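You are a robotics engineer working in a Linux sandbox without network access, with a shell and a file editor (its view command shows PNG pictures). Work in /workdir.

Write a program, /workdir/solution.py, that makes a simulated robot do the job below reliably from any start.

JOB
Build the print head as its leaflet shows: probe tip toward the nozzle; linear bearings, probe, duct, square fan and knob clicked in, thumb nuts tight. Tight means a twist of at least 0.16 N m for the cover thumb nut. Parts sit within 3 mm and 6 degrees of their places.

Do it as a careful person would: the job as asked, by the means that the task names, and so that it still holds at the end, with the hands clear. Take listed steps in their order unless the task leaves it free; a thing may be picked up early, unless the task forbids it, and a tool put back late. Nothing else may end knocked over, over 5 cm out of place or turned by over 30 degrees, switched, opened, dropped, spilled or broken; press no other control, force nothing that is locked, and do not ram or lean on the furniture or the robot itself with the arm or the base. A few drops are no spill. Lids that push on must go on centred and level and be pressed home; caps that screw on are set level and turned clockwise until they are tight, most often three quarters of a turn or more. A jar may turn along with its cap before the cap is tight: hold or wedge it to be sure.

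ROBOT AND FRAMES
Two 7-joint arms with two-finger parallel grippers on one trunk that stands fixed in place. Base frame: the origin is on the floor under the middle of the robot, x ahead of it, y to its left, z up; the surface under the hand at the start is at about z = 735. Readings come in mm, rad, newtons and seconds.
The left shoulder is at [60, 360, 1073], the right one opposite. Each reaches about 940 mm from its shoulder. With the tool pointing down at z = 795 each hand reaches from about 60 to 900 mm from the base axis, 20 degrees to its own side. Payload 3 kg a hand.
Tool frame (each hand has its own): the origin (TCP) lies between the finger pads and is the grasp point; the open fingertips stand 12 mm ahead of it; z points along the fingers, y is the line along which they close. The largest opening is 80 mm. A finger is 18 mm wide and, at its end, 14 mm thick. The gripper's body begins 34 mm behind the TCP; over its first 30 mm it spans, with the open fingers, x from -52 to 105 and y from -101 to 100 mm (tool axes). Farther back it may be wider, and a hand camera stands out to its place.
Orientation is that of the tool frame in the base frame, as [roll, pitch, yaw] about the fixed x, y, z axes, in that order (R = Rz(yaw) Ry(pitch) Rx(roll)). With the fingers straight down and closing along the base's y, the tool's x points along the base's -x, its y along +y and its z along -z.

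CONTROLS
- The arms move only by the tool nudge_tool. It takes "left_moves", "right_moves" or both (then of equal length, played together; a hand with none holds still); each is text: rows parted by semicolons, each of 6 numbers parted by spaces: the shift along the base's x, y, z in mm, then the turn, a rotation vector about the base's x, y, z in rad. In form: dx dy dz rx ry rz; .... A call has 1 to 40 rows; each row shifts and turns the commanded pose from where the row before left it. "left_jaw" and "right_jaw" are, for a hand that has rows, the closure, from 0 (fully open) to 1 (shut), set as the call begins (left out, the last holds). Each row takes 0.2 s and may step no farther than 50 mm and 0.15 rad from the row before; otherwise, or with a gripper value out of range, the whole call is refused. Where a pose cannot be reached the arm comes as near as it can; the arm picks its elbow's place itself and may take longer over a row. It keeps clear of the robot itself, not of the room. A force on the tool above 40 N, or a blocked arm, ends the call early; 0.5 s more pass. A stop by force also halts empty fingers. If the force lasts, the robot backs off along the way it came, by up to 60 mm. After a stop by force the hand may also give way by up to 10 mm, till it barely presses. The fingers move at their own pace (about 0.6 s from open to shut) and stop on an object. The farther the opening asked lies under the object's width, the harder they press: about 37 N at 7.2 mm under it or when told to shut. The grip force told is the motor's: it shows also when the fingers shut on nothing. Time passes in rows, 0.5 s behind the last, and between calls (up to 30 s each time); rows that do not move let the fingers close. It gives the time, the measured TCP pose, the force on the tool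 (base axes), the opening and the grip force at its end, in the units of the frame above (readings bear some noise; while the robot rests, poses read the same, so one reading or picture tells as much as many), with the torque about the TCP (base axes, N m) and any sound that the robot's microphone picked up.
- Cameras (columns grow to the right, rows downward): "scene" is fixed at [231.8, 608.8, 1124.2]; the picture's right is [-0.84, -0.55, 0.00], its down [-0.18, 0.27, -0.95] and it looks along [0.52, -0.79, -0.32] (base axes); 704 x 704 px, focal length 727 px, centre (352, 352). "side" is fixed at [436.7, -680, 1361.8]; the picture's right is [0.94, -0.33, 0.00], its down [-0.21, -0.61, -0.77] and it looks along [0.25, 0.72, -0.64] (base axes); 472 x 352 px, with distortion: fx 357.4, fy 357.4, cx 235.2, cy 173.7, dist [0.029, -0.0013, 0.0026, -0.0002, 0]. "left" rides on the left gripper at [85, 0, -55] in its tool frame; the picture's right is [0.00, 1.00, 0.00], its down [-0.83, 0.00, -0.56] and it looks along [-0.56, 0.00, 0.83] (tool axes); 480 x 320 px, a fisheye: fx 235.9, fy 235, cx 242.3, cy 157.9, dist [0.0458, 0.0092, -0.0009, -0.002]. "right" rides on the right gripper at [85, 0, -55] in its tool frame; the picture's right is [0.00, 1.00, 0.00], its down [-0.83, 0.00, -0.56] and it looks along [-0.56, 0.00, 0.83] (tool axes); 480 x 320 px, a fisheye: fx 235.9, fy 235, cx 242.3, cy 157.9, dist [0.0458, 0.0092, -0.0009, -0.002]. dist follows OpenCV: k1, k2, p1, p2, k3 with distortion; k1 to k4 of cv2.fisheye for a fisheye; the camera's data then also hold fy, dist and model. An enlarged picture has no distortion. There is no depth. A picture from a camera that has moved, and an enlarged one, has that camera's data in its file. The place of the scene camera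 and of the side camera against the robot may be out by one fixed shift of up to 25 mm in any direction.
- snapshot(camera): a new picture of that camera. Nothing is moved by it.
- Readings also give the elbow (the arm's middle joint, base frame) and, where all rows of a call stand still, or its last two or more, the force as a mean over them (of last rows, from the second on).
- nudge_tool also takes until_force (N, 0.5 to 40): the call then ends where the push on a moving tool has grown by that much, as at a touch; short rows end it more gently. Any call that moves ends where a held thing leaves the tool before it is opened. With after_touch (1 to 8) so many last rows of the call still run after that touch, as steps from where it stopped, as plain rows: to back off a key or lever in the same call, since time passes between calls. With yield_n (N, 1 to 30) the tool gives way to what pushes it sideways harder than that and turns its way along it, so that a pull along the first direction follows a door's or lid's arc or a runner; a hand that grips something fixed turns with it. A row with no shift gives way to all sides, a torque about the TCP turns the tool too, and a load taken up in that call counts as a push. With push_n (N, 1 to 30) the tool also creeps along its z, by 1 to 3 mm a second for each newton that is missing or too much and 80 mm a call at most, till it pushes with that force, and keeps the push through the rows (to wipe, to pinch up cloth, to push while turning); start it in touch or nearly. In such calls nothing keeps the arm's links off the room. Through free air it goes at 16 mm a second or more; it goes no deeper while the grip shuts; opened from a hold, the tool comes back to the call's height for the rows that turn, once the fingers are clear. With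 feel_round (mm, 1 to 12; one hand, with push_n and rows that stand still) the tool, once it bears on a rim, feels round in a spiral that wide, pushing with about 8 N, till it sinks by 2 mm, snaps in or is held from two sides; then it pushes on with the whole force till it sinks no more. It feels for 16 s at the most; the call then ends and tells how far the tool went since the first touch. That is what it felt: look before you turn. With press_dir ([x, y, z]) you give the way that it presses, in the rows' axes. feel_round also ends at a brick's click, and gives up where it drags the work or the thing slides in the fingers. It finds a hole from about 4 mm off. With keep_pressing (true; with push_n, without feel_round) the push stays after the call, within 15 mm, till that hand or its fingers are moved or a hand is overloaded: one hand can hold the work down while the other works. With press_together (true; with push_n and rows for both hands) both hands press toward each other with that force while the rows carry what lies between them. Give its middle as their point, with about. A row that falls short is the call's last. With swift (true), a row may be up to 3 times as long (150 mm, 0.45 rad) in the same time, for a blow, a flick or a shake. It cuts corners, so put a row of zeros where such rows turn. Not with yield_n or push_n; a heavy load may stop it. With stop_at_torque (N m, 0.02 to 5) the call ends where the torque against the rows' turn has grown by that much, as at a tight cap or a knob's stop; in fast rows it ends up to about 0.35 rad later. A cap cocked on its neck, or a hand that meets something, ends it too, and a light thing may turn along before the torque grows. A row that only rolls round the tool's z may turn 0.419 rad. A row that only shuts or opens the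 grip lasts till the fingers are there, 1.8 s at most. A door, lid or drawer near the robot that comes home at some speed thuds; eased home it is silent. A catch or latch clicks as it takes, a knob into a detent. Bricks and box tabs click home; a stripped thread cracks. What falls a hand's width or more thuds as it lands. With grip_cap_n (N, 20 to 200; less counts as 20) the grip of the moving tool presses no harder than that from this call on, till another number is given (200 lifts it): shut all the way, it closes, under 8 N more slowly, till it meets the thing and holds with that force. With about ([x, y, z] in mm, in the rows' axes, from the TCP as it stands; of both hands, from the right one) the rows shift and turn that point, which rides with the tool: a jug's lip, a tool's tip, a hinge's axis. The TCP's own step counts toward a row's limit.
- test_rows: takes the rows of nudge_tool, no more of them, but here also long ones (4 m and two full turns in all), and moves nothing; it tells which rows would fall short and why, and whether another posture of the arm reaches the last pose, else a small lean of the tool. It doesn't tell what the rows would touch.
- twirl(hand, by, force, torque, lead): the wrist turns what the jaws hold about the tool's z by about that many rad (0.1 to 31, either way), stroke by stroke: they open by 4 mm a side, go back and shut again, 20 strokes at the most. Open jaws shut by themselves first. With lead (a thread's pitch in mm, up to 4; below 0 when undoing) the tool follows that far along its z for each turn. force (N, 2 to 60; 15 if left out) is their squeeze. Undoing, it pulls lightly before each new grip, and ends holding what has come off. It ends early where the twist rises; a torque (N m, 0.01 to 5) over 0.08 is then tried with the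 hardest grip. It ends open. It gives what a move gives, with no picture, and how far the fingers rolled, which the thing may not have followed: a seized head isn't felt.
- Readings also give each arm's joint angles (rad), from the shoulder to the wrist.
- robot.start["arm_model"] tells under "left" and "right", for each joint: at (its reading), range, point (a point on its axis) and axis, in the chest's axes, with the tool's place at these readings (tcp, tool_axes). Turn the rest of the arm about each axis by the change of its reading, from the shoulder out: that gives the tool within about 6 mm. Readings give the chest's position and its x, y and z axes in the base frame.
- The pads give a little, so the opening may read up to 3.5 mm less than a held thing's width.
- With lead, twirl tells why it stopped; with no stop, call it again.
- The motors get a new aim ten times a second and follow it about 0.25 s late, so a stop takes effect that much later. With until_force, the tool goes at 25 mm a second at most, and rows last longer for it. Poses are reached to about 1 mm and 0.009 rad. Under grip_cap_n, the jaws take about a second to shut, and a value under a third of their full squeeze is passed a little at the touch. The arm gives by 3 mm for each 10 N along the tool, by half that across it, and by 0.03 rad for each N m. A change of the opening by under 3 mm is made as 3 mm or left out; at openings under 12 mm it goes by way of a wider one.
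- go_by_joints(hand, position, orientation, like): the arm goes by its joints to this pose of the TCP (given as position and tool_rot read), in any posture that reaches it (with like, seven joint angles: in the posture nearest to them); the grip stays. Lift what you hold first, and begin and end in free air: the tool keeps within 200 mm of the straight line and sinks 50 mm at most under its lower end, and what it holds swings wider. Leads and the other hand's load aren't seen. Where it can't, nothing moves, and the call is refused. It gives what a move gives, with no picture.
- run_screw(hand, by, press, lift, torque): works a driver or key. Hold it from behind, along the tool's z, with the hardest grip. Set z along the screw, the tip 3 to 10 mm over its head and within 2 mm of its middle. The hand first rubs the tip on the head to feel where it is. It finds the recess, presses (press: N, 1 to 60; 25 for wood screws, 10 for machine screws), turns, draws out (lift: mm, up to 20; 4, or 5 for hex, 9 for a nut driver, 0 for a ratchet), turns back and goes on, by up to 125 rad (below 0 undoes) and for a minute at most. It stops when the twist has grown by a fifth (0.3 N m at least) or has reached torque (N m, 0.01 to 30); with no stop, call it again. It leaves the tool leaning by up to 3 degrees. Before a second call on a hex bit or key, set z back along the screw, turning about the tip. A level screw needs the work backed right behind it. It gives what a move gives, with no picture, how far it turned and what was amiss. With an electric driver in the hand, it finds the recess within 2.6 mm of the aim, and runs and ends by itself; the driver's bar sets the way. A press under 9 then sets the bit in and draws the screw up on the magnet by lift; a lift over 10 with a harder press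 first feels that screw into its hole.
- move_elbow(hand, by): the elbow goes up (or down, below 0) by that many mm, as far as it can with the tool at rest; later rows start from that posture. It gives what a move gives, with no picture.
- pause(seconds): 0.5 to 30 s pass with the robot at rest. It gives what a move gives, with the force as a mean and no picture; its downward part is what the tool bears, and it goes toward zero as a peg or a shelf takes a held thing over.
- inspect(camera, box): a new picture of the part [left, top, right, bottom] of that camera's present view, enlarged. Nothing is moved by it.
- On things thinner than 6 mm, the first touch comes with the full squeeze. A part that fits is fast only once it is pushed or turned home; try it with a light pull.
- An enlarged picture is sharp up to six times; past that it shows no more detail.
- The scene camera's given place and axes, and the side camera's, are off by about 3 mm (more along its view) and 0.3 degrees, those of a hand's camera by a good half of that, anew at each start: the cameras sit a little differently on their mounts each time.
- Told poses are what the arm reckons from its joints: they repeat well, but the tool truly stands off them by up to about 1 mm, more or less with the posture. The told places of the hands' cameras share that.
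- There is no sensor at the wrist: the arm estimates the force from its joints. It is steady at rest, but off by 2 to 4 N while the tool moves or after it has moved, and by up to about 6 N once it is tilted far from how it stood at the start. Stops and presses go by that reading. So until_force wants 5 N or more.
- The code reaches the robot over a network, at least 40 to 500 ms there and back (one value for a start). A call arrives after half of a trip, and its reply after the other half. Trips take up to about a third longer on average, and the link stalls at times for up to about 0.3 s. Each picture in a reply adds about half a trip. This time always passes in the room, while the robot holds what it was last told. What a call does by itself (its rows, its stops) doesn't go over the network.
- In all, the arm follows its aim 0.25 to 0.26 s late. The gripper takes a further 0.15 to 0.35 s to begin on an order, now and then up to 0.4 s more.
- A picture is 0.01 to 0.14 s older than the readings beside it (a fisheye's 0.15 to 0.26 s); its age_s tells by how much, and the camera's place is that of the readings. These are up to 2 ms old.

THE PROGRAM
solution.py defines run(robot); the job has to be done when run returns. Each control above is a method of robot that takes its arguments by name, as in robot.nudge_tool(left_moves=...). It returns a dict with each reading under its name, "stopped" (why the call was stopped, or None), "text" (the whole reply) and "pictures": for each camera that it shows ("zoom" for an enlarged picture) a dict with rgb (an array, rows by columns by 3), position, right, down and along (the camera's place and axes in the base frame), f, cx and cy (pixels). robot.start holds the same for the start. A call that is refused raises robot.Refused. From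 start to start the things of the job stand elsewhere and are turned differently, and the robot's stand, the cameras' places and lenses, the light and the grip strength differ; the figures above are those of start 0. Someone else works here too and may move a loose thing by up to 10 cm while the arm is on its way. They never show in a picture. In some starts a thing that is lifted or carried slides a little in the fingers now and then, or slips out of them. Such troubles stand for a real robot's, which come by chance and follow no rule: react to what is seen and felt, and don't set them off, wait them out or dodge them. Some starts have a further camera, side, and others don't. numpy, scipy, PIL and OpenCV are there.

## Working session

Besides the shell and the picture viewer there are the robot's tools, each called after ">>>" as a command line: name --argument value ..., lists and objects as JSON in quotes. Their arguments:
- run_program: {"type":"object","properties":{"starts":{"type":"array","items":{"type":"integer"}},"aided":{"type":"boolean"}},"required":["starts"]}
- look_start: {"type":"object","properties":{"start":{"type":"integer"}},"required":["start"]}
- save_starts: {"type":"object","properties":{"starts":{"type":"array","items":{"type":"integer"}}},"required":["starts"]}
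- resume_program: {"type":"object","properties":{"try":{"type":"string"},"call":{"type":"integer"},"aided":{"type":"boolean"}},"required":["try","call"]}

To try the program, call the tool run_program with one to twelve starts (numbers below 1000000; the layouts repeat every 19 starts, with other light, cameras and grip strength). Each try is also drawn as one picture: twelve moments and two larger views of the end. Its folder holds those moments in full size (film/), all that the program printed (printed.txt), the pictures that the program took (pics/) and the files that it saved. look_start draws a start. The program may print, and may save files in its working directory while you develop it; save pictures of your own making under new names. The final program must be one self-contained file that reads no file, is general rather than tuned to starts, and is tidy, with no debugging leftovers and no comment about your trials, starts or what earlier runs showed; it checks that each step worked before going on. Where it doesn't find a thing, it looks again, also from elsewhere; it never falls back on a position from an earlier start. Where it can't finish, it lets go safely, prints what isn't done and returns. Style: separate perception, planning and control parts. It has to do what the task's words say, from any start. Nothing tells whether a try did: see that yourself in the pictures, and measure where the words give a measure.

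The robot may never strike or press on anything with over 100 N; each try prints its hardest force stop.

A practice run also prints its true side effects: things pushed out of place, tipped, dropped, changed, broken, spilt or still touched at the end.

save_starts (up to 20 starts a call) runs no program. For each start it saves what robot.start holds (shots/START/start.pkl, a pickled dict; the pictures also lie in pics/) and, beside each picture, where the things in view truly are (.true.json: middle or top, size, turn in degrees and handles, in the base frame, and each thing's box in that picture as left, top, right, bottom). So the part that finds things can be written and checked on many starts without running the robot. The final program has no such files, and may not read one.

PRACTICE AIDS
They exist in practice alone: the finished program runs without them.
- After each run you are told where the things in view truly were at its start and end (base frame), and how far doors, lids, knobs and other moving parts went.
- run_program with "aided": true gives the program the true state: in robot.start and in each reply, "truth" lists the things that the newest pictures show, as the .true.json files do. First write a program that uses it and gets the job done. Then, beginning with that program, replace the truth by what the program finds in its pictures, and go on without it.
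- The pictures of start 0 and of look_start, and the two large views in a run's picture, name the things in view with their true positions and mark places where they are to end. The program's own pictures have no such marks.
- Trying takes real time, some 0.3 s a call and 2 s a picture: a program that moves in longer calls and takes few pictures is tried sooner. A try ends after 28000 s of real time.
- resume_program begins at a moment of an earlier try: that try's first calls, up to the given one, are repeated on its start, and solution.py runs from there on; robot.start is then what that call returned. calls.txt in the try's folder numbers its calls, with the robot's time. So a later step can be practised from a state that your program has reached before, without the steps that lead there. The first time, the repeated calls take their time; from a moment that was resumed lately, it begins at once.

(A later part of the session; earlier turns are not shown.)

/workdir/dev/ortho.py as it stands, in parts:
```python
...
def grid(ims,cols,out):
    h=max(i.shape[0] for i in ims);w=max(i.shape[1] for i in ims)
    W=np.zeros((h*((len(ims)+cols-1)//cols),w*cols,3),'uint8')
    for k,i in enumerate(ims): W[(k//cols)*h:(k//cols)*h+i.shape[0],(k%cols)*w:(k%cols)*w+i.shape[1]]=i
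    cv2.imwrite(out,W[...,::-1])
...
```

View /workdir/pics/o1.png

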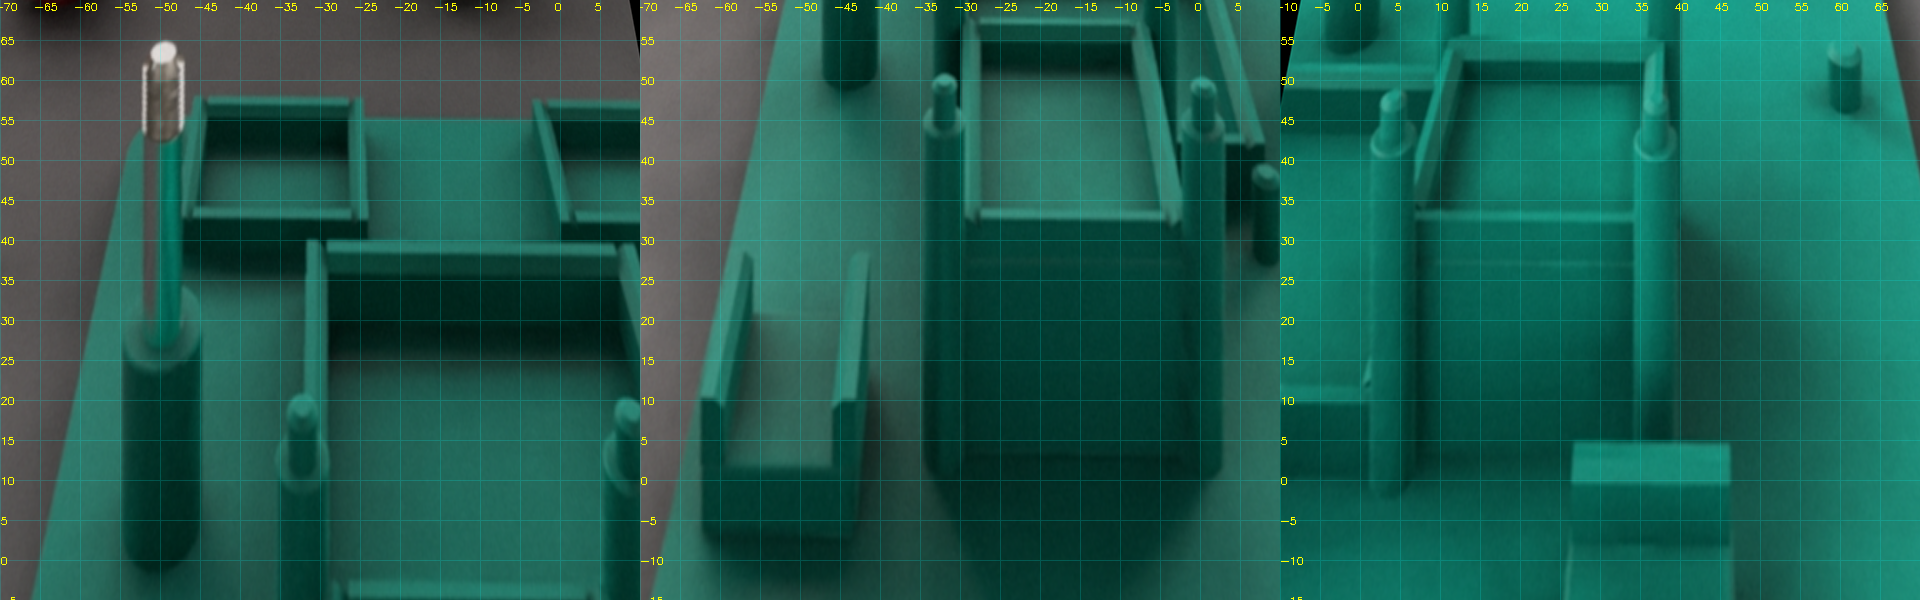

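View /workdir/pics/o2.png

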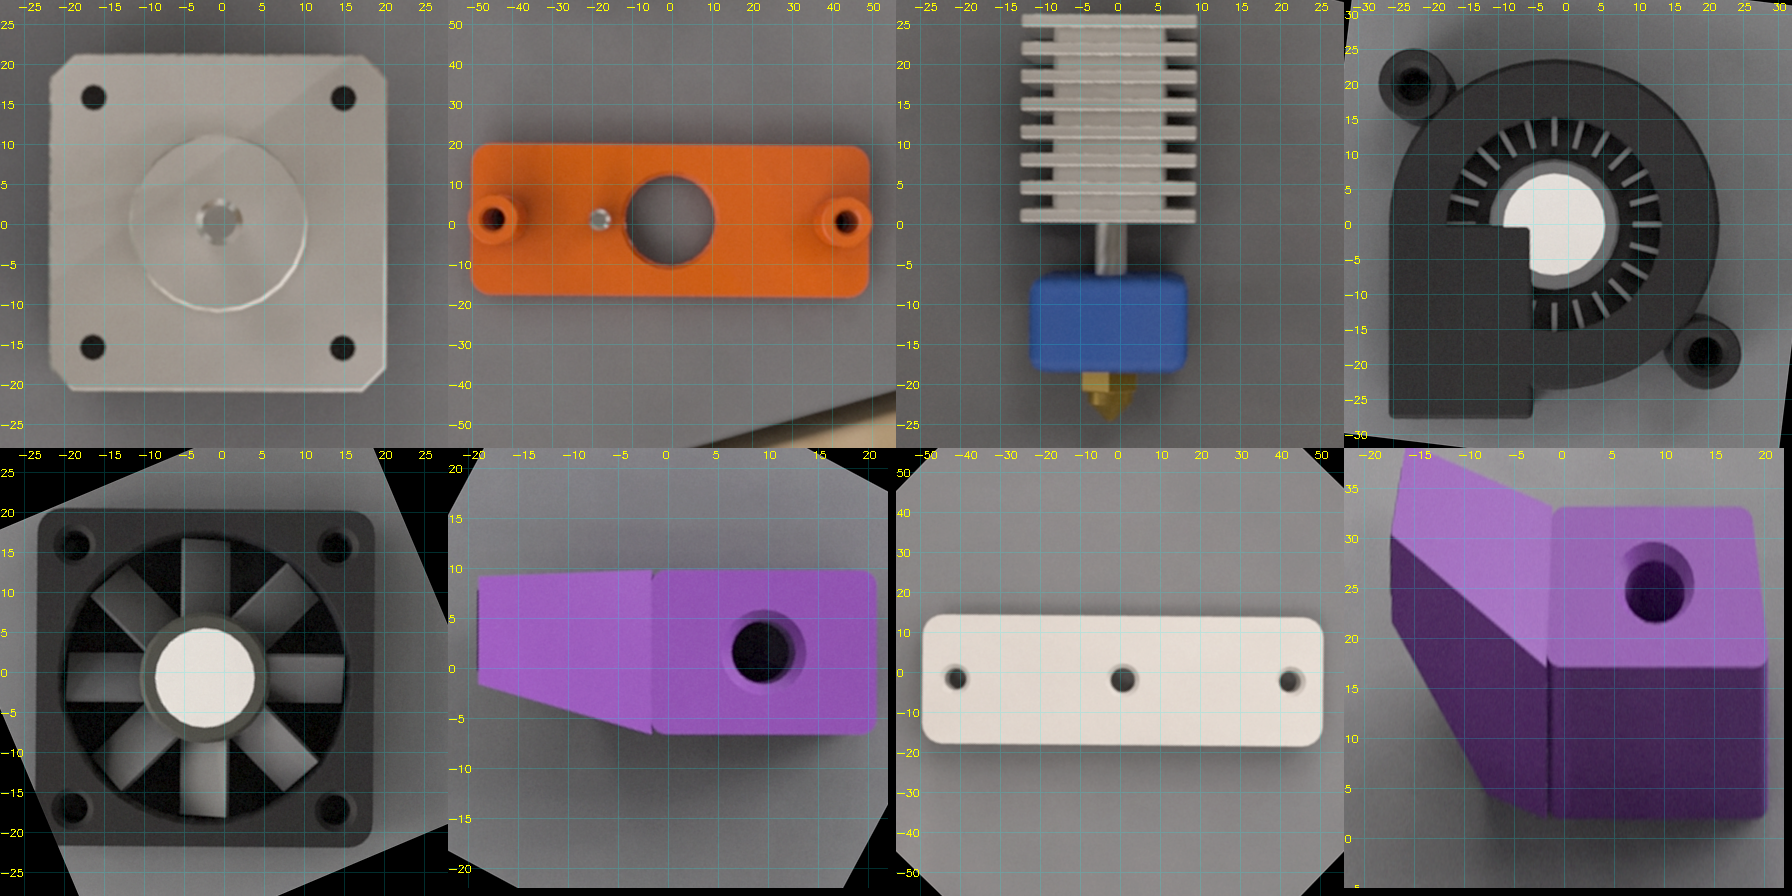

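```bash
cd /workdir; mkdir -p src; cat > src/10_geometry.py <<'E'
"""Builds the spare print head as its leaflet shows.

The file has five parts: geometry, the kit's shapes and seats, perception, planning and control.
Lengths are in mm, angles in rad, forces in N. A pose is a 4 x 4 matrix.
"""
import itertools
from dataclasses import dataclass, field

import cv2
import numpy as np
from scipy.spatial import ConvexHull, cKDTree
from scipy.spatial.transform import Rotation

# =====================================================================================
# Geometry
# =====================================================================================

UP = np.array([0.0, 0.0, 1.0])


def pose(position=(0, 0, 0), turn=(0, 0, 0)):
    """A pose from a position and a rotation vector or matrix."""
    turn = np.asarray(turn, float)
    T = np.eye(4)
    T[:3, :3] = turn if turn.ndim == 2 else cv2.Rodrigues(turn)[0]
    T[:3, 3] = position
    return T


def level_pose(x=0.0, y=0.0, z=0.0, yaw=0.0):
    return pose((x, y, z), (0, 0, yaw))


def shifted(T, shift):
    return pose(shift) @ T


def inverse(T):
    return pose(-T[:3, :3].T @ T[:3, 3], T[:3, :3].T)


def apply(T, points):
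    return np.asarray(points, float) @ T[:3, :3].T + T[:3, 3]


def yaw_of(T):
    return np.arctan2(T[1, 0], T[0, 0])


def tilt_of(T):
    return np.arccos(np.clip(T[2, 2], -1, 1))


def turn_between(A, B):
    """The rotation vector, in the outer frame, that turns pose A into pose B."""
    return Rotation.from_matrix(B[:3, :3] @ A[:3, :3].T).as_rotvec()


def gap_between(A, B):
    return np.linalg.norm(B[:3, 3] - A[:3, 3])


def wrap(angle, period=2 * np.pi):
    return (angle + period / 2) % period - period / 2


def unit(v):
    return v / (np.linalg.norm(v, axis=-1, keepdims=True) + 1e-12)


def circle(radius, x=0.0, y=0.0, sides=32):
    a = np.arange(sides) * 2 * np.pi / sides
    radius *= 2 / (1 + np.cos(np.pi / sides))
    return np.c_[x + radius * np.cos(a), y + radius * np.sin(a)]


def rectangle(width, depth, x=0.0, y=0.0, corner=0.0, steps=5):
    """A rectangle's outline; its corners are rounded, or with steps=1 cut off."""
    points = []
    for k, (sx, sy) in enumerate(((1, 1), (-1, 1), (-1, -1), (1, -1))):
        for a in (k + np.linspace(0, 1, steps + 1 if corner else 1)) * np.pi / 2:
            points.append((x + sx * (width / 2 - corner) + corner * np.cos(a),
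                           y + sy * (depth / 2 - corner) + corner * np.sin(a)))
    return np.array(points)


def lay(outline, level, axis=2):
    """Lays a flat outline into the plane at `level` across the given axis."""
    return np.insert(np.asarray(outline, float), axis, level, axis=1)


def prism(outline, low, high, axis=2):
    return np.r_[lay(outline, low, axis), lay(outline, high, axis)]


def mark(outline, level, axis=2, facing=1):
    """A closed line drawn on a flat face, such as the rim of a hole."""
    line = lay(outline, level, axis)
    return line, np.tile(np.eye(3)[axis] * facing, (len(line), 1))


def band(outline, level, axis):
    """A closed line drawn round a rod."""
    line = lay(outline, level, axis)
    return line, unit(line + np.roll(line, -1, 0) - 2 * line.mean(0))


class Shape:
    """A rigid thing made of coloured convex solids, with lines marked on its faces."""

    CREASE = np.cos(np.radians(35))

    def __init__(self, solids, marks=(), spacing=0.8):
        self.corners = np.concatenate([points for points, _ in solids])
        self.low, self.high = self.corners.min(0), self.corners.max(0)
        self.middle = (self.low + self.high) / 2
        self.radius = np.linalg.norm(self.corners - self.middle, axis=1).max()
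        hulls = [ConvexHull(points) for points, _ in solids]
        self.planes = [np.unique(hull.equations.round(7), axis=0) for hull in hulls]
        self.balls = [(h.points.mean(0), np.linalg.norm(h.points - h.points.mean(0), axis=1).max()) for h in hulls]
        self._sample_edges(hulls, marks, spacing)
        self._sample_faces(hulls, [colour for _, colour in solids], 2.5 * spacing)

    def _sample_edges(self, hulls, marks, spacing):
        segments = [(line, np.roll(line, -1, 0), normals, normals) for line, normals in marks]
        for hull in hulls:
            normals = hull.equations[:, :3]
            face, corner = np.nonzero(hull.neighbors > np.arange(len(normals))[:, None])
            other = hull.neighbors[face, corner]
            bent = np.sum(normals[face] * normals[other], 1) < 0.9999
            face, corner, other = face[bent], corner[bent], other[bent]
            ends = [hull.points[hull.simplices[face, (corner + k) % 3]] for k in (1, 2)]
            segments.append((*ends, normals[face], normals[other]))
        a, b, one, two = (np.concatenate(column) for column in zip(*segments))
        length = np.linalg.norm(b - a, axis=1)
        count = np.maximum(1, (length / spacing + 0.37).astype(int))
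        k = np.repeat(np.arange(len(a)), count)
        share = (np.arange(len(k)) - np.repeat(np.cumsum(count) - count, count) + 0.5) / count[k]
        points = a[k] + (b - a)[k] * share[:, None]
        bare = ~(self.contains(points + 0.2 * one[k] - 0.1 * two[k]) | self.contains(points + 0.2 * two[k] - 0.1 * one[k]))
        k = k[bare]
        self.edge_points, self.edge_tangents = points[bare], unit(b - a)[k]
        self.edge_normals = one[k], two[k]
        agreement = np.sum(one[k] * two[k], 1)
        self.edge_drawn = (agreement < self.CREASE) | (agreement > 0.99999)

    def _sample_faces(self, hulls, colours, spacing):
        triangles = np.concatenate([hull.points[hull.simplices] for hull in hulls])
        normals = np.concatenate([hull.equations[:, :3] for hull in hulls])
        colours = np.repeat(colours, [len(hull.simplices) for hull in hulls])
        sides = triangles[:, 1:] - triangles[:, :1]
        area = np.cumsum(np.linalg.norm(np.cross(sides[:, 0], sides[:, 1]), axis=1) / 2)
        k = np.searchsorted(area, np.arange(spacing ** 2 / 2, area[-1], spacing ** 2))
        shares = np.outer(np.arange(1, len(k) + 1), (0.7548777, 0.5698403)) % 1
        shares = np.where(shares.sum(1, keepdims=True) > 1, 1 - shares, shares)
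        points = triangles[k, 0] + np.einsum('ni,nij->nj', shares, sides[k])
        bare = ~self.contains(points + 0.1 * normals[k])
        self.face_points, self.face_normals, self.face_colours = points[bare], normals[k][bare], colours[k][bare]

    def clearance(self, points):
        """About how far each point is from the shape; below 0 inside it."""
        return np.min([(points @ planes[:, :3].T + planes[:, 3]).max(1) for planes in self.planes], axis=0)

    def contains(self, points):
        return self.clearance(points) < 0

    def hides(self, points, eye, margin=-0.08):
        """Which points the shape, grown by `margin`, hides from the eye."""
        hidden = np.zeros(len(points), bool)
        rays = unit(eye - points)
        for planes, (centre, radius) in zip(self.planes, self.balls):
            offset = centre - points
            ahead = np.einsum('ij,ij->i', offset, rays)
            reach = radius + 2 * max(margin, 0)
            near = ~hidden & (ahead > -reach) & (np.einsum('ij,ij->i', offset, offset) - ahead ** 2 < reach ** 2)
            if near.any():
                rate = rays[near] @ planes[:, :3].T + 1e-12
                cut = (margin - planes[:, 3] - points[near] @ planes[:, :3].T) / rate
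                hidden[near] = np.where(rate < 0, cut, 0).max(1) < np.where(rate > 0, cut, 1e9).min(1)
        return hidden

    def visible_edges(self, eye, most=None):
        """Points on the edges that show from the eye, and the edges' directions."""
        rays = unit(eye - self.edge_points)
        one, two = (np.einsum('ij,ij->i', normals, rays) for normals in self.edge_normals)
        k = np.flatnonzero(((one > 0) != (two > 0)) | (self.edge_drawn & (np.minimum(one, two) > 0.1)))
        k = thin_out(k, most)
        k = k[~self.hides(self.edge_points[k], eye)]
        return self.edge_points[k], self.edge_tangents[k]

    def visible_faces(self, eye, most=None):
        """Points on the faces that show from the eye, and their colours."""
        k = np.flatnonzero(np.einsum('ij,ij->i', self.face_normals, unit(eye - self.face_points)) > 0.3)
        k = thin_out(k, most)
        k = k[~self.hides(self.face_points[k], eye)]
        return self.face_points[k], self.face_colours[k]


def thin_out(items, most):
    return items if most is None or len(items) <= most else items[np.linspace(0, len(items) - 1, most).astype(int)]


E
cat > dev/pmodels.py <<'E'
exec(open('src/10_geometry.py').read())
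def post(r,x,y,lo,hi,sides=20): return prism(circle(r,x,y,sides),lo,hi)
def peg(r,x,y,lo,hi,c): return np.r_[post(r,x,y,lo,hi-c),lay(circle(r-c,x,y,20),hi)]
def box(w,d,x,y,lo,hi): return prism(rectangle(w,d,x,y),lo,hi)
def fence(w,d,x,y,lo,hi,t):
    return [(box(t,d+2*t,x+s*(w+t)/2,y,lo,hi),'teal') for s in (-1,1)]+[(box(w+2*t,t,x,y+s*(d+t)/2,lo,hi),'teal') for s in (-1,1)]
def carriage(W=128,D=152,cr=8,h=6,b1x=-38,b2x=22,by=63,bw=24.6,bd=15.6,bh=11,t=2.5,mx=-8,my=22,mw=42.6,mh=14,px=-8,py=22,ps=42,pr=5,ph=29,sr=2.5,sh=64,hx=-14,hy=-20,hw=22.6,hd=26.6,hz=27,hh=32,fx=-14,fy=-20,fs=16,fr=2.7,fh=45,fpr=1.5,fph=50,cx=-52,cy=-36,cw=12.6,cd=18,cz=14,ch=22,q1x=15,q1y=-10,q2x=55,q2y=-48,qh=17,qr=1.7,dx=21,dy=-65,dr=2.5,dh=14):
    S=[(prism(rectangle(W,D,corner=cr),0,h),'teal')]
    S+=fence(bw,bd,b1x,by,h,bh,t)+fence(bw,bd,b2x,by,h,bh,t)+fence(mw,mw,mx,my,h,mh,t)+fence(hw,hd,hx,hy,h,hh,t)
    S+=[(box(hw,hd,hx,hy,h,hz),'teal'),(box(cw,cd,cx,cy,h,cz),'teal')]
    for s in (-1,1):
        S+=[(post(pr,px+s*ps,py,h,ph),'teal'),(peg(sr,px+s*ps,py,ph,sh,0.8),'metal'),(box(t,cd,cx+s*(cw+t)/2,cy,h,ch),'teal')]
        for u in (-1,1): S+=[(post(fr,fx+s*fs,fy+u*fs,h,fh),'teal'),(peg(fpr,fx+s*fs,fy+u*fs,fh,fph,0.5),'teal')]
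    S+=[(peg(qr,q1x,q1y,h,qh,0.5),'teal'),(peg(qr,q2x,q2y,h,qh,0.5),'teal'),(peg(dr,dx,dy,h,dh,0.5),'teal')]
    return Shape(S,spacing=1.0)
def motor(w=42,c=3,h=23,z1=4.5,z2=18,w2=41,c2=5,br=11,bh=25,sr=2.5,sh=57,hs=15.5,hr=1.55):
    o=rectangle(w,w,corner=c,steps=1)
    return Shape([(prism(o,0,z1),'metal'),(prism(rectangle(w2,w2,corner=c2,steps=1),z1,z2),'black'),(prism(o,z2,h),'metal'),(post(br,0,0,h,bh,32),'metal'),(peg(sr,0,0,bh,sh,0.7),'metal')],[mark(circle(hr,a*hs,b*hs,16),h) for a in (-1,1) for b in (-1,1)])
def body(w=100,d=38,c=5,h=7,bs=42,br=6,bh=18,hr=2.8,cr=11.4,px=-17,pr=2.5,ph=17):
    return Shape([(prism(rectangle(w,d,corner=c),0,h),'orange'),(post(br,bs,0,h,bh),'orange'),(post(br,-bs,0,h,bh),'orange'),(peg(pr,px,0,h,ph,0.7),'metal')],[mark(circle(cr),h-1),mark(circle(hr,bs,0,20),bh-1),mark(circle(hr,-bs,0,20),bh-1)][:0]+[mark(circle(cr),h),mark(circle(hr,bs,0,20),bh),mark(circle(hr,-bs,0,20),bh)])
def cover(w=100,d=32,c=5,h=7,bs=42,hr=3.7,cr=4):
    return Shape([(prism(rectangle(w,d,corner=c),0,h),'white')],[mark(circle(cr),h),mark(circle(hr,bs,0,20),h),mark(circle(hr,-bs,0,20),h)])
def gear(r=6.8,h=14,hr=3.4):
    return Shape([(post(r,0,0,0,h,32),'brass')],[mark(circle(hr),h)])
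def idler(r=8,h=10,r1=6.2,r2=4.8,hr=3.4,c=0.6):
    return Shape([(np.r_[post(r,0,0,c,h-c,32),post(r-c,0,0,0,h,32)],'metal')],[mark(circle(q),h) for q in (r1,r2,hr)])
def nut(r=11.2,h=13,z=4,r1=4.5,hr=3.2):
    return Shape([(post(r,0,0,z,h,48),'red'),(post(6,0,0,0,z),'red')],[mark(circle(q),h) for q in (r1,hr)])
def knob(r=11.8,h=8,r1=8,h1=10,c=0.8):
    return Shape([(post(r,0,0,0,h,48),'yellow'),(np.r_[post(r1,0,0,h,h1-c,32),lay(circle(r1-c),h1)],'yellow')])
def hotend(w=22,d=26,h=16,f=1.6,cw=14,bw=20,bd=12,by=-25.5,b0=2,b1=14,cz=15.5):
    S=[(box(w,f,0,y,0,h),'metal') for y in np.linspace(-(d-f)/2,(d-f)/2,8)]
    S+=[(box(cw,d-1,0,0,0.5,cz),'metal'),(prism(rectangle(bw,bd,0,by,1.5,3),b0,b1),'blue'),(prism(circle(2,0,8,12),-20,-13,1),'metal'),(np.r_[prism(circle(3,0,8,12),-34,-31,1),[[0,-38,8]]],'brass')]
    return Shape(S)
def blower(r=23.5,h=15,ox=-13.5,oy=-14,ow=20,od=27,lx=20,ly=19,lr=4.6,hr=3,ir=15,wr=7.2,wz=14):
    return Shape([(post(r,0,0,0,h,48),'black'),(box(ow,od,ox,oy,0,h),'black'),(post(lr,lx,-ly,0,h),'black'),(post(lr,-lx,ly,0,h),'black')],[mark(circle(ir),h),mark(circle(wr),h),mark(circle(hr,lx,-ly,16),h),mark(circle(hr,-lx,ly,16),h)])
def fan(w=41,c=3.5,h=10,hs=16,hr=2.8,ir=17.5,wr=6,wz=10.1):
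    return Shape([(prism(rectangle(w,w,corner=c),0,h),'black')],[mark(circle(ir,sides=48),h),mark(circle(wr),wz)]+[mark(circle(hr,a*hs,b*hs,16),h) for a in (-1,1) for b in (-1,1)])
def duct(w=22,d=16,h=16,tx=-27,ty=2,tw=10,t0=14,t1=23,hr=4.2,hx=0,hy=0):
    return Shape([(prism(rectangle(w,d,corner=1.5,steps=3),0,h),'purple'),(np.r_[lay(rectangle(d,h,0,h/2),-w/2+0.01,0),lay(rectangle(tw,t1-t0,ty,(t0+t1)/2),tx,0)],'purple')],[mark(circle(hr,hx,hy),h)])
def probe(r=6,L=22,ty=-14,tr=6,c=0.7):
    return Shape([(np.r_[prism(circle(r,0,6),ty,L-c,1),lay(circle(r-c,0,6),L,1)],'metal'),(np.r_[prism(circle(tr,0,6),-L+c,ty,1),lay(circle(tr-c,0,6),-L,1)],'orange')],[band(circle(max(r,tr),0,6),ty,1)])
def bearing(r=7.5,L=12,c=0.6,g1=8,g2=9,er=6):
    return Shape([(np.r_[prism(circle(r,0,7.5),-L+c,L-c,0),prism(circle(r-c,0,7.5),-L,L,0)],'metal')],[band(circle(r,0,7.5),s*g,0) for s in (-1,1) for g in (g1,g2)]+[mark(circle(er,0,7.5),s*L,0,s) for s in (-1,1)])
MODELS={'head carriage':carriage,'extruder motor':motor,'extruder body':body,'extruder cover':cover,'drive gear':gear,'idler wheel':idler,'cover thumb nut':nut,'feed knob':knob,'hot end':hotend,'round blower':blower,'square fan':fan,'air duct':duct,'bed probe':probe,'linear bearing':bearing}
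E
cat > dev/pfit.py <<'E'
import sys,pickle,inspect as insp; sys.path.insert(0,'dev')
from pmodels import *
class V:
    def __init__(s,d):
        t,p,R,c=d; s.c=c; s.T0=pose(c['position'],Rotation.from_matrix(np.array([c['right'],c['down'],c['along']]).T).as_matrix()); s.T=s.T0
        s.img=cv2.GaussianBlur(c['rgb'].astype('float32'),(0,0),0.8); s.fs=1
    def proj(s,P,T=None):
        q=apply(inverse(s.T if T is None else T),P); return q[:,:2]/q[:,2:]*s.c['f']*s.fs+[s.c['cx']-0.5,s.c['cy']-0.5]
def measure(v,sh,T,rng):
    P,t=sh.visible_edges(apply(inverse(T),v.T[:3,3]))
    u=v.proj(apply(T,P)); tt=v.proj(apply(T,P+0.1*t))-u; tt=unit(tt); n=tt[:,::-1]*[1,-1]
    ppm=v.c['f']/np.linalg.norm(apply(T,P).mean(0)-v.T[:3,3]); r=max(3,int(rng*ppm))
    ok=(u.min(1)>r+2)&(u.max(1)<477-r); P,u,n,tt=P[ok],u[ok],n[ok],tt[ok]
    s=np.arange(-r-1,r+2); prof=0
    for o in (-2,0,2):
        m=(u[:,None]+n[:,None]*s[:,None]+o*tt[:,None]).astype('float32'); prof=prof+cv2.remap(v.img,m[...,0],m[...,1],cv2.INTER_LINEAR)/3
    g=np.linalg.norm(prof[:,2:]-prof[:,:-2],axis=2)/2; s=s[1:-1]
    pk=np.zeros_like(g,bool); pk[:,1:-1]=(g[:,1:-1]>=g[:,2:])&(g[:,1:-1]>g[:,:-2])
    k=np.argmax(pk*np.sqrt(g)*np.exp(-0.5*(s/(0.7*r))**2),1); i=np.arange(len(k)); ok=pk[i,k]&(g[i,k]>1.2); k=np.clip(k,1,len(s)-2)
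    a,b,c=g[i,k-1],g[i,k],g[i,k+1]; off=s[k]+0.5*(a-c)/(a-2*b+c-1e-9)
    return P[ok],(u+n*off[:,None])[ok],n[ok]/ppm,np.minimum(b/6,1)[ok]
def fit(fn,views,T,C,free=(),cal=False,vs=0.15,sched=(3,2,1.2,0.8,0.6,0.5),par=None,zfree=True):
    par=dict({k:p.default for k,p in insp.signature(fn).parameters.items()},**(par or {})); off=np.zeros((len(views),3)); 
    for it,rng in enumerate(sched):
        sh=fn(**par); fr=list(free) if rng<1.5 else []
        for v,o in zip(views,off): v.T=shifted(v.T0,o)@C
        M=[measure(v,sh,T,rng) for v in views]
        def res(T,C,off,dP=None):
            return np.concatenate([np.sum((v.proj(apply(T,m[0]+(0 if dP is None else dP[i])),shifted(v.T0,off[i])@C)-m[1])*m[2],1) for i,(v,m) in enumerate(zip(views,M))])
        def upd(x): return T@pose(x[:3],(0,0,x[3]/50)),C@pose(x[4:7],x[7:10]/200),off+x[10:10+off.size].reshape(-1,3)
        n=10+off.size; r0=res(T,C,off); J=[(res(*upd(np.eye(n)[i]*1e-3))-r0)/1e-3 for i in range(n)]
        for k in fr:
            s2=fn(**dict(par,**{k:par[k]+1e-3})); tr=cKDTree(s2.edge_points); dP=[]
            for m in M:
                d,j=tr.query(m[0]); dP.append((s2.edge_points[j]-m[0])*(d<0.01)[:,None])
            J.append((res(T,C,off,dP)-r0)/1e-3)
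        J=np.array(J).T; w0=np.concatenate([m[3] for m in M])
        pri=np.r_[1e-3,1e-3,1e-3 if zfree else 1e6,1e-3,[1e-2 if cal else 1e8]*6,[1/vs**2]*off.size,[1.0]*len(fr)]; x0=np.r_[np.zeros(10),off.ravel(),np.zeros(len(fr))]
        x=np.zeros(J.shape[1])
        for _ in range(6):
            r=r0+J@x; w=w0/(1+(r/(0.3*rng))**2)**2
            x=-np.linalg.solve(J.T@(J*w[:,None])+np.diag(pri),J.T@(w*r0)+pri*x0)
        T,C,off=upd(x)
        for k,d in zip(fr,x[n:]): par[k]+=d
    for v,o in zip(views,off): v.T=shifted(v.T0,o)@C
    return T,C,par,off,np.median(abs(r))
def overlay(v,sh,T,sc=1.5):
    im=cv2.resize((255*(v.c['rgb']/255.)**0.7).astype('uint8'),None,fx=sc,fy=sc,interpolation=cv2.INTER_CUBIC)
    P,t=sh.visible_edges(apply(inverse(T),v.T[:3,3]))
    for u in (v.proj(apply(T,P))+0.5)*sc-0.5: cv2.circle(im,(int(round(u[0]*4)),int(round(u[1]*4))),3,(255,0,255),-1,cv2.LINE_AA,2)
    return im[::-1,::-1]
E
cat > dev/f1.py <<'E'
from pfit import *
from ortho import grid
D=pickle.load(open('data/parts4.pkl','rb'))
views=[V(d) for d in D[:24]]; t=D[0][0]; T=level_pose(*t['centre'][:2],735,np.radians(t['yaw']))
T,C,par,off,e=fit(carriage,views,T,np.eye(4),cal=True,sched=(3,3,2,2,1.5))
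free=list(par)
T,C,par,off,e=fit(carriage,views,T,C,free,cal=True,vs=0.3,sched=(1.4,1.2,1,0.8,0.6,0.5,0.5))
np.set_printoptions(precision=2,suppress=True,linewidth=150)
print(T[:3,3],np.degrees(yaw_of(T)),C[:3,3],np.degrees(turn_between(np.eye(4),C)),e); print({k:round(float(v),2) for k,v in par.items()}); print(off.T)
pickle.dump((T,C,par),open('data/car4.pkl','wb'))
sh=carriage(**par); grid([overlay(views[i],sh,T,1.3) for i in (2,5,8,10,14,19)],3,'pics/o1.png')
E
time python3 dev/f1.py
```

```text
[484.56  -4.22 734.59] -93.18511395057415 [0.77 0.75 0.87] [-0.03  0.12 -0.32] 0.08236845774599569
{'W': 127.84, 'D': 151.99, 'cr': 7.13, 'h': 5.82, 'b1x': -37.97, 'b2x': 21.96, 'by': 62.93, 'bw': 24.35, 'bd': 15.44, 'bh': 10.75, 't': 2.9, 'mx': -8.05, 'my': 22.13, 'mw': 42.88, 'mh': 13.19, 'px': -8.0, 'py': 22.06, 'ps': 41.94, 'pr': 4.91, 'ph': 29.37, 'sr': 2.36, 'sh': 63.7, 'hx': -14.23, 'hy': -19.94, 'hw': 23.34, 'hd': 26.82, 'hz': 27.0, 'hh': 32.06, 'fx': -14.27, 'fy': -19.97, 'fs': 16.21, 'fr': 2.48, 'fh': 44.89, 'fpr': 1.25, 'fph': 49.98, 'cx': -52.03, 'cy': -35.87, 'cw': 12.57, 'cd': 17.87, 'cz': 13.25, 'ch': 21.99, 'q1x': 14.45, 'q1y': -10.4, 'q2x': 54.86, 'q2y': -47.99, 'qh': 17.33, 'qr': 1.95, 'dx': 20.94, 'dy': -65.94, 'dr': 2.83, 'dh': 14.12}
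[[-0.04  0.03  0.09 -0.05  0.01 -0.19 -0.17 -0.01 -0.1  -0.1   0.08  0.1   0.2  -0.08  0.43  0.04 -0.18  0.1  -0.04 -0.09  0.02 -0.19  0.29 -0.14]
 [-0.03 -0.2  -0.08  0.22  0.06 -0.04 -0.19  0.06  0.08  0.04 -0.19 -0.23  0.13 -0.11  0.15 -0.19  0.03 -0.07  0.19 -0.12  0.17 -0.01  0.28  0.05]
 [-0.1  -0.    0.11  0.01 -0.01 -0.22 -0.12  0.   -0.21 -0.2  -0.03 -0.03  0.08  0.03  0.    0.1   0.14  0.13  0.11  0.15  0.03 -0.07  0.02  0.07]]
real	0m50.890s
user	1m37.328s
sys	0m0.467s
```

View /workdir/pics/o1.png

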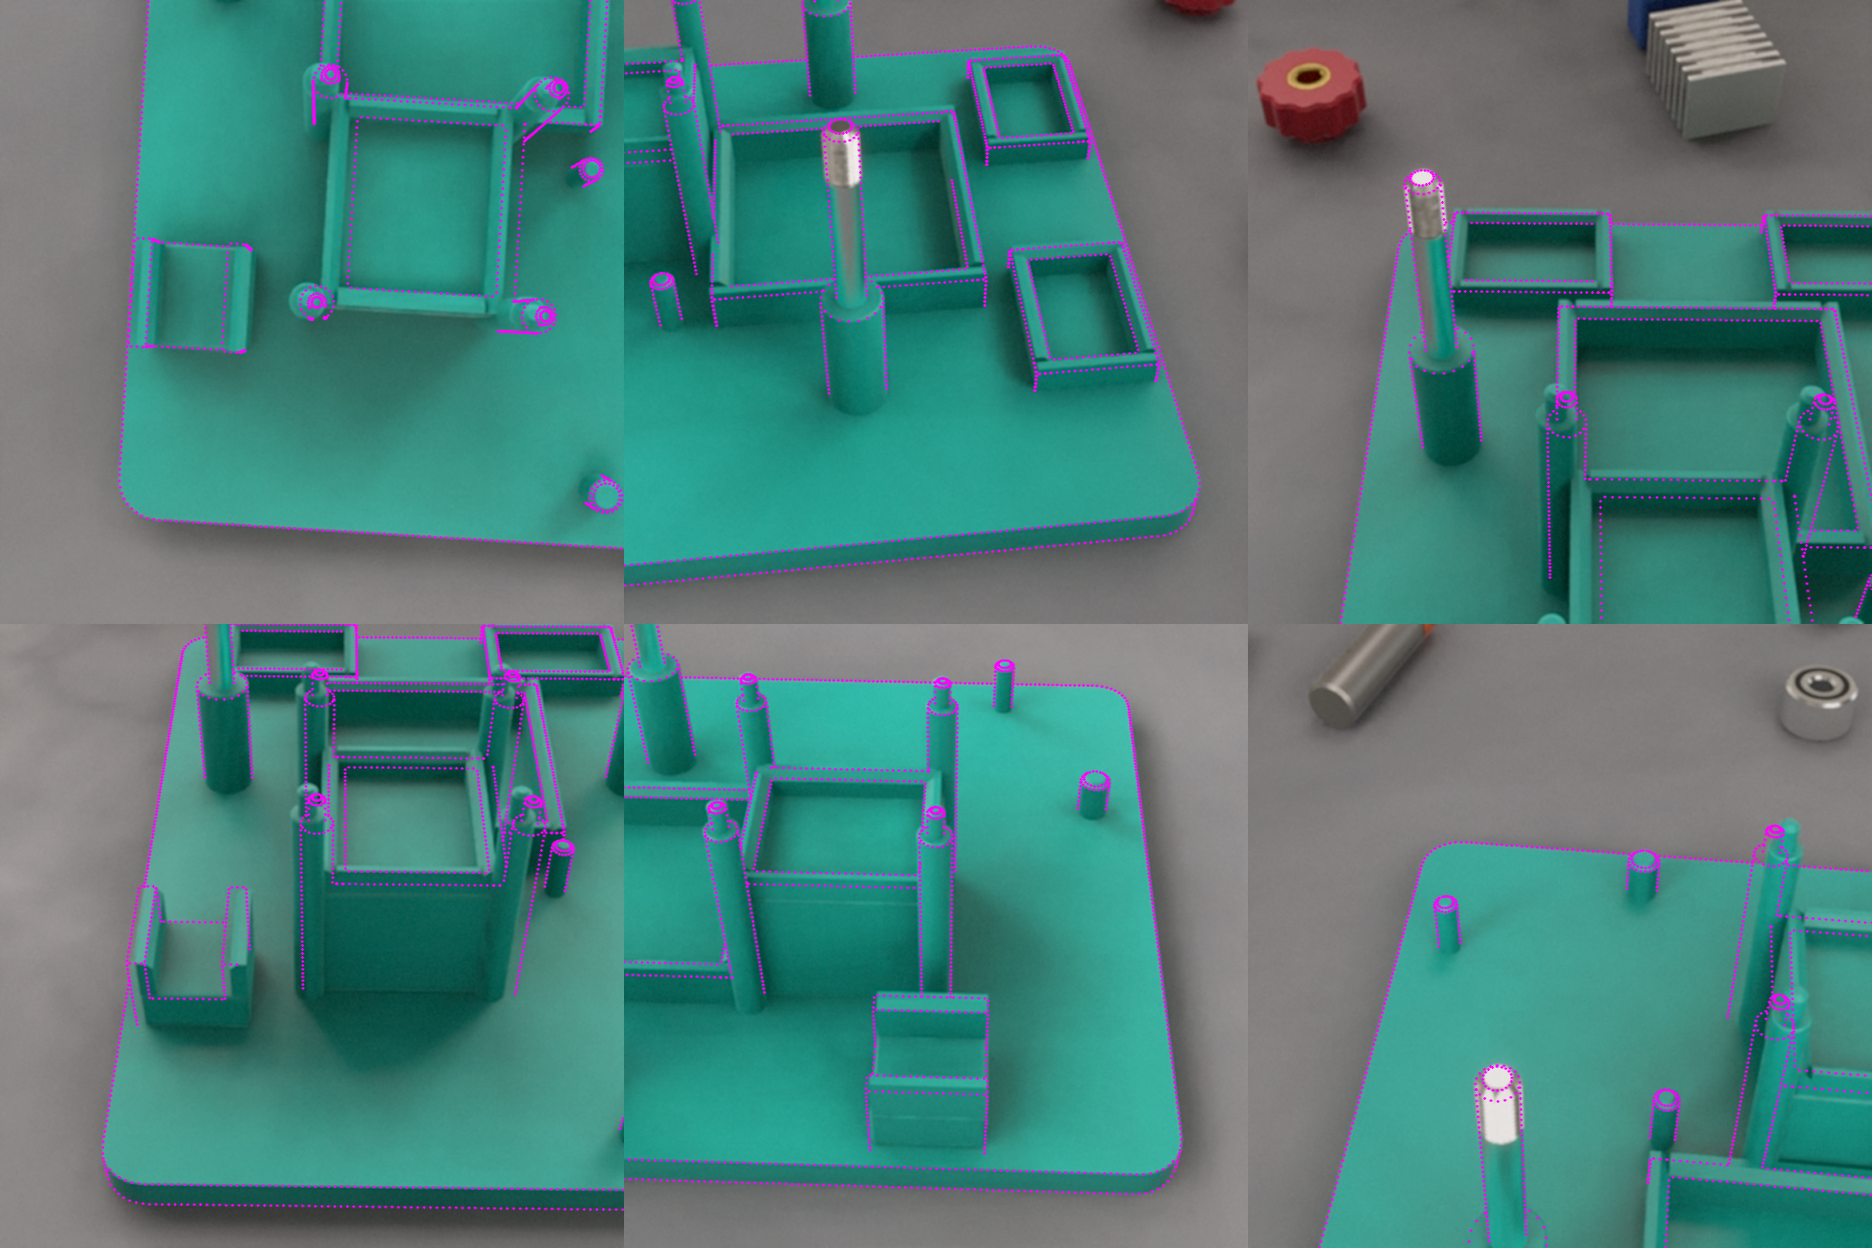

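```bash
cd /workdir; export OMP_NUM_THREADS=1 OPENBLAS_NUM_THREADS=1; python3 - <<'E'
s=open('dev/pmodels.py').read()
a=s.index('def fence'); b=s.index('def carriage')
s=s[:a]+'''def walls(gap,length,x,y,lo,hi,t,axis,c,cz):
    out=[]
    mid,along=(x,y) if axis==1 else (y,x)
    for s in (-1,1):
        prof=[(mid+s*(gap/2+u),z) for u,z in ((0,lo),(t,lo),(t,hi),(c,hi),(0,hi-cz))]
        out.append((prism(prof,along-length/2,along+length/2,axis),'teal'))
    return out
def fence(w,d,x,y,lo,hi,t,c,cz):
    return walls(w,d+2*t,x,y,lo,hi,t,1,c,cz)+walls(d,w+0.01,x,y,lo,hi,t,0,c,cz)
'''+s[b:]
s=s.replace('bh,t)','bh,t,wc,wz)').replace('mh,t)','mh,t,wc,wz)').replace('hh,t)','hh,t,wc,wz)').replace('def carriage(W=128,D=152,cr=8','def carriage(wc=1.2,wz=1.2,W=128,D=152,cr=7')
s=s.replace(",(box(t,cd,cx+s*(cw+t)/2,cy,h,ch),'teal')]","]").replace("    S+=[(peg(qr,q1x","    S+=walls(cw,cd,cx,cy,h,ch,t,1,wc,wz)\n    S+=[(peg(qr,q1x")
s=s.replace('hx=-14,hy=-20','hx=-16,hy=-20').replace('fx=-14','fx=-16').replace('cx=-52','cx=-51').replace('dy=-65,dr=2.5','dy=-66,dr=3').replace('qr=1.7','qr=2').replace('cz=14,','cz=13,')
open('dev/pmodels.py','w').write(s)
E
python3 dev/f1.py > dev/f1.out &
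cat > dev/f2.py <<'E'
from pfit import *
from ortho import grid
np.set_printoptions(precision=2,suppress=True,linewidth=150)
D=pickle.load(open('data/parts4.pkl','rb')); _,CL,_=pickle.load(open('data/car4.pkl','rb'))
def init(t):
    sh=MODELS[t['name']](); T=level_pose(*t['centre'][:2],735,np.radians(t['yaw'])); return T@pose([-sh.middle[0],-sh.middle[1],0])
views=[V(d) for d in D[72:76]]
T,CR,par,off,e=fit(fan,views,init(D[72][0]),np.eye(4),cal=True,zfree=False,sched=(4,4,3,3,2,2,1.5,1,0.6))
print(CR[:3,3],np.degrees(turn_between(np.eye(4),CR)))
ims=[]
for i in range(24,84,4):
    t=D[i][0]; fn=MODELS[t['name']]; views=[V(d) for d in D[i:i+4]]; C=CL if i<64 else CR
    T,C,par,off,e=fit(fn,views,init(t),C,sched=(2,2,1.5,1.5),vs=0.1)
    T,C,par,off,e=fit(fn,views,T,C,list(par),sched=(1.4,1.2,1,0.8,0.6,0.5,0.4),vs=0.1)
    print(t['name'],T[:3,3]-init(t)[:3,3],round(e,3),{k:round(float(v),2) for k,v in par.items()},abs(off).max().round(2))
    sh=fn(**par)
    if i not in (52,80): ims+=[overlay(views[1],sh,T,0.8)]
grid(ims,5,'pics/o2.png')
E
python3 dev/f2.py; wait; cat dev/f1.out
```

```text
[-1.3  -0.12  5.36] [ 0.42  0.35 -0.35]
extruder motor [-0.14  0.17 -0.37] 0.047 {'w': 41.52, 'c': 2.91, 'h': 23.93, 'z1': 6.31, 'z2': 18.01, 'w2': 41.74, 'c2': 4.9, 'br': 10.44, 'bh': 25.81, 'sr': 2.45, 'sh': 56.87, 'hs': 15.46, 'hr': 1.53} 0.06
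extruder body [ 0.09 -0.11  0.24] 0.055 {'w': 100.06, 'd': 38.03, 'c': 5.38, 'h': 5.77, 'bs': 41.89, 'br': 5.91, 'bh': 16.82, 'hr': 2.74, 'cr': 12.23, 'px': -16.88, 'pr': 2.26, 'ph': 16.14} 0.08
drive gear [-0.57 -0.52 -0.87] 0.063 {'r': 6.85, 'h': 13.85, 'hr': 2.51} 0.01
idler wheel [-0.44 -0.35 -0.32] 0.038 {'r': 8.01, 'h': 9.99, 'r1': 6.15, 'r2': 4.71, 'hr': 3.25, 'c': 0.62} 0.03
extruder cover [-0.28 -0.59 -0.27] 0.038 {'w': 100.02, 'd': 32.12, 'c': 5.28, 'h': 6.92, 'bs': 41.92, 'hr': 3.68, 'cr': 4.07} 0.06
hot end [-0.31 -0.49 -0.18] 0.056 {'w': 21.77, 'd': 25.91, 'h': 15.76, 'f': 1.59, 'cw': 13.78, 'bw': 19.44, 'bd': 11.84, 'by': -25.87, 'b0': 1.18, 'b1': 14.76, 'cz': 14.51} 0.05
cover thumb nut [-0.3  -0.54  0.35] 0.09 {'r': 11.07, 'h': 12.26, 'z': 4.74, 'r1': 4.54, 'hr': 2.76} 0.01
cover thumb nut [ 0.01 -0.34  0.37] 0.103 {'r': 11.05, 'h': 12.45, 'z': 4.55, 'r1': 4.56, 'hr': 2.8} 0.01
bed probe [ 0.17 -0.21 -0.54] 0.051 {'r': 5.96, 'L': 22.17, 'ty': -14.08, 'tr': 5.98, 'c': 1.07} 0.02
linear bearing [ 0.25 -0.18 -0.61] 0.04 {'r': 7.46, 'L': 12.04, 'c': 0.65, 'g1': 7.69, 'g2': 8.76, 'er': 6.29} 0.03
round blower [ 0.86 -0.69  0.71] 0.123 {'r': 23.28, 'h': 14.66, 'ox': -13.66, 'oy': -14.18, 'ow': 19.62, 'od': 27.0, 'lx': 20.14, 'ly': 18.68, 'lr': 4.91, 'hr': 3.16, 'ir': 14.23, 'wr': 6.37, 'wz': 14.0} 0.01
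feed knob [ 1.33 -0.81  0.49] 0.08 {'r': 11.82, 'h': 6.38, 'r1': 7.98, 'h1': 9.24, 'c': 0.8} 0.02
square fan [ 1.4  -0.73  0.03] 0.043 {'w': 40.95, 'c': 3.15, 'h': 10.04, 'hs': 15.86, 'hr': 2.46, 'ir': 17.86, 'wr': 6.01, 'wz': 9.81} 0.04
air duct [ 0.83 -0.88 -0.38] 0.045 {'w': 22.12, 'd': 15.99, 'h': 15.15, 'tx': -26.8, 'ty': 1.99, 'tw': 10.21, 't0': 12.62, 't1': 23.29, 'hr': 3.98, 'hx': 0.23, 'hy': 0.17} 0.02
linear bearing [ 0.51 -0.06 -0.57] 0.098 {'r': 7.25, 'L': 12.2, 'c': 0.74, 'g1': 7.77, 'g2': 8.84, 'er': 6.37} 0.03
[484.53  -4.23 734.64] -93.19931834401451 [0.91 0.86 0.68] [-0.01  0.09 -0.32] 0.059766875046435984
{'wc': 1.43, 'wz': 1.66, 'W': 127.91, 'D': 152.01, 'cr': 7.15, 'h': 5.82, 'b1x': -37.97, 'b2x': 21.96, 'by': 62.92, 'bw': 24.13, 'bd': 15.1, 'bh': 11.91, 't': 2.98, 'mx': -8.01, 'my': 22.02, 'mw': 42.81, 'mh': 14.82, 'px': -8.0, 'py': 22.04, 'ps': 41.95, 'pr': 4.91, 'ph': 29.36, 'sr': 2.36, 'sh': 63.75, 'hx': -16.32, 'hy': -20.26, 'hw': 21.89, 'hd': 26.07, 'hz': 27.0, 'hh': 32.14, 'fx': -15.96, 'fy': -19.98, 'fs': 15.98, 'fr': 2.64, 'fh': 46.42, 'fpr': 1.45, 'fph': 50.48, 'cx': -50.87, 'cy': -36.08, 'cw': 12.16, 'cd': 17.1, 'cz': 13.71, 'ch': 21.84, 'q1x': 14.46, 'q1y': -10.39, 'q2x': 54.88, 'q2y': -47.96, 'qh': 17.32, 'qr': 1.96, 'dx': 20.95, 'dy': -65.94, 'dr': 2.84, 'dh': 14.12}
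[[-0.05 -0.01  0.07 -0.08  0.03 -0.24 -0.2   0.01 -0.12 -0.15  0.13  0.12  0.2  -0.1   0.43  0.05 -0.06  0.09 -0.02 -0.08  0.03 -0.2   0.29 -0.13]
 [-0.02 -0.23 -0.06  0.2   0.15 -0.04 -0.23  0.05  0.09 -0.   -0.17 -0.25  0.12 -0.13  0.14 -0.12 -0.04 -0.07  0.2  -0.12  0.21 -0.02  0.32  0.03]
 [-0.14  0.    0.12 -0.02 -0.09 -0.21 -0.22  0.01 -0.29 -0.25 -0.11 -0.08  0.09  0.03 -0.    0.14  0.52  0.28  0.23  0.16 -0.03 -0.08 -0.07  0.03]]
```

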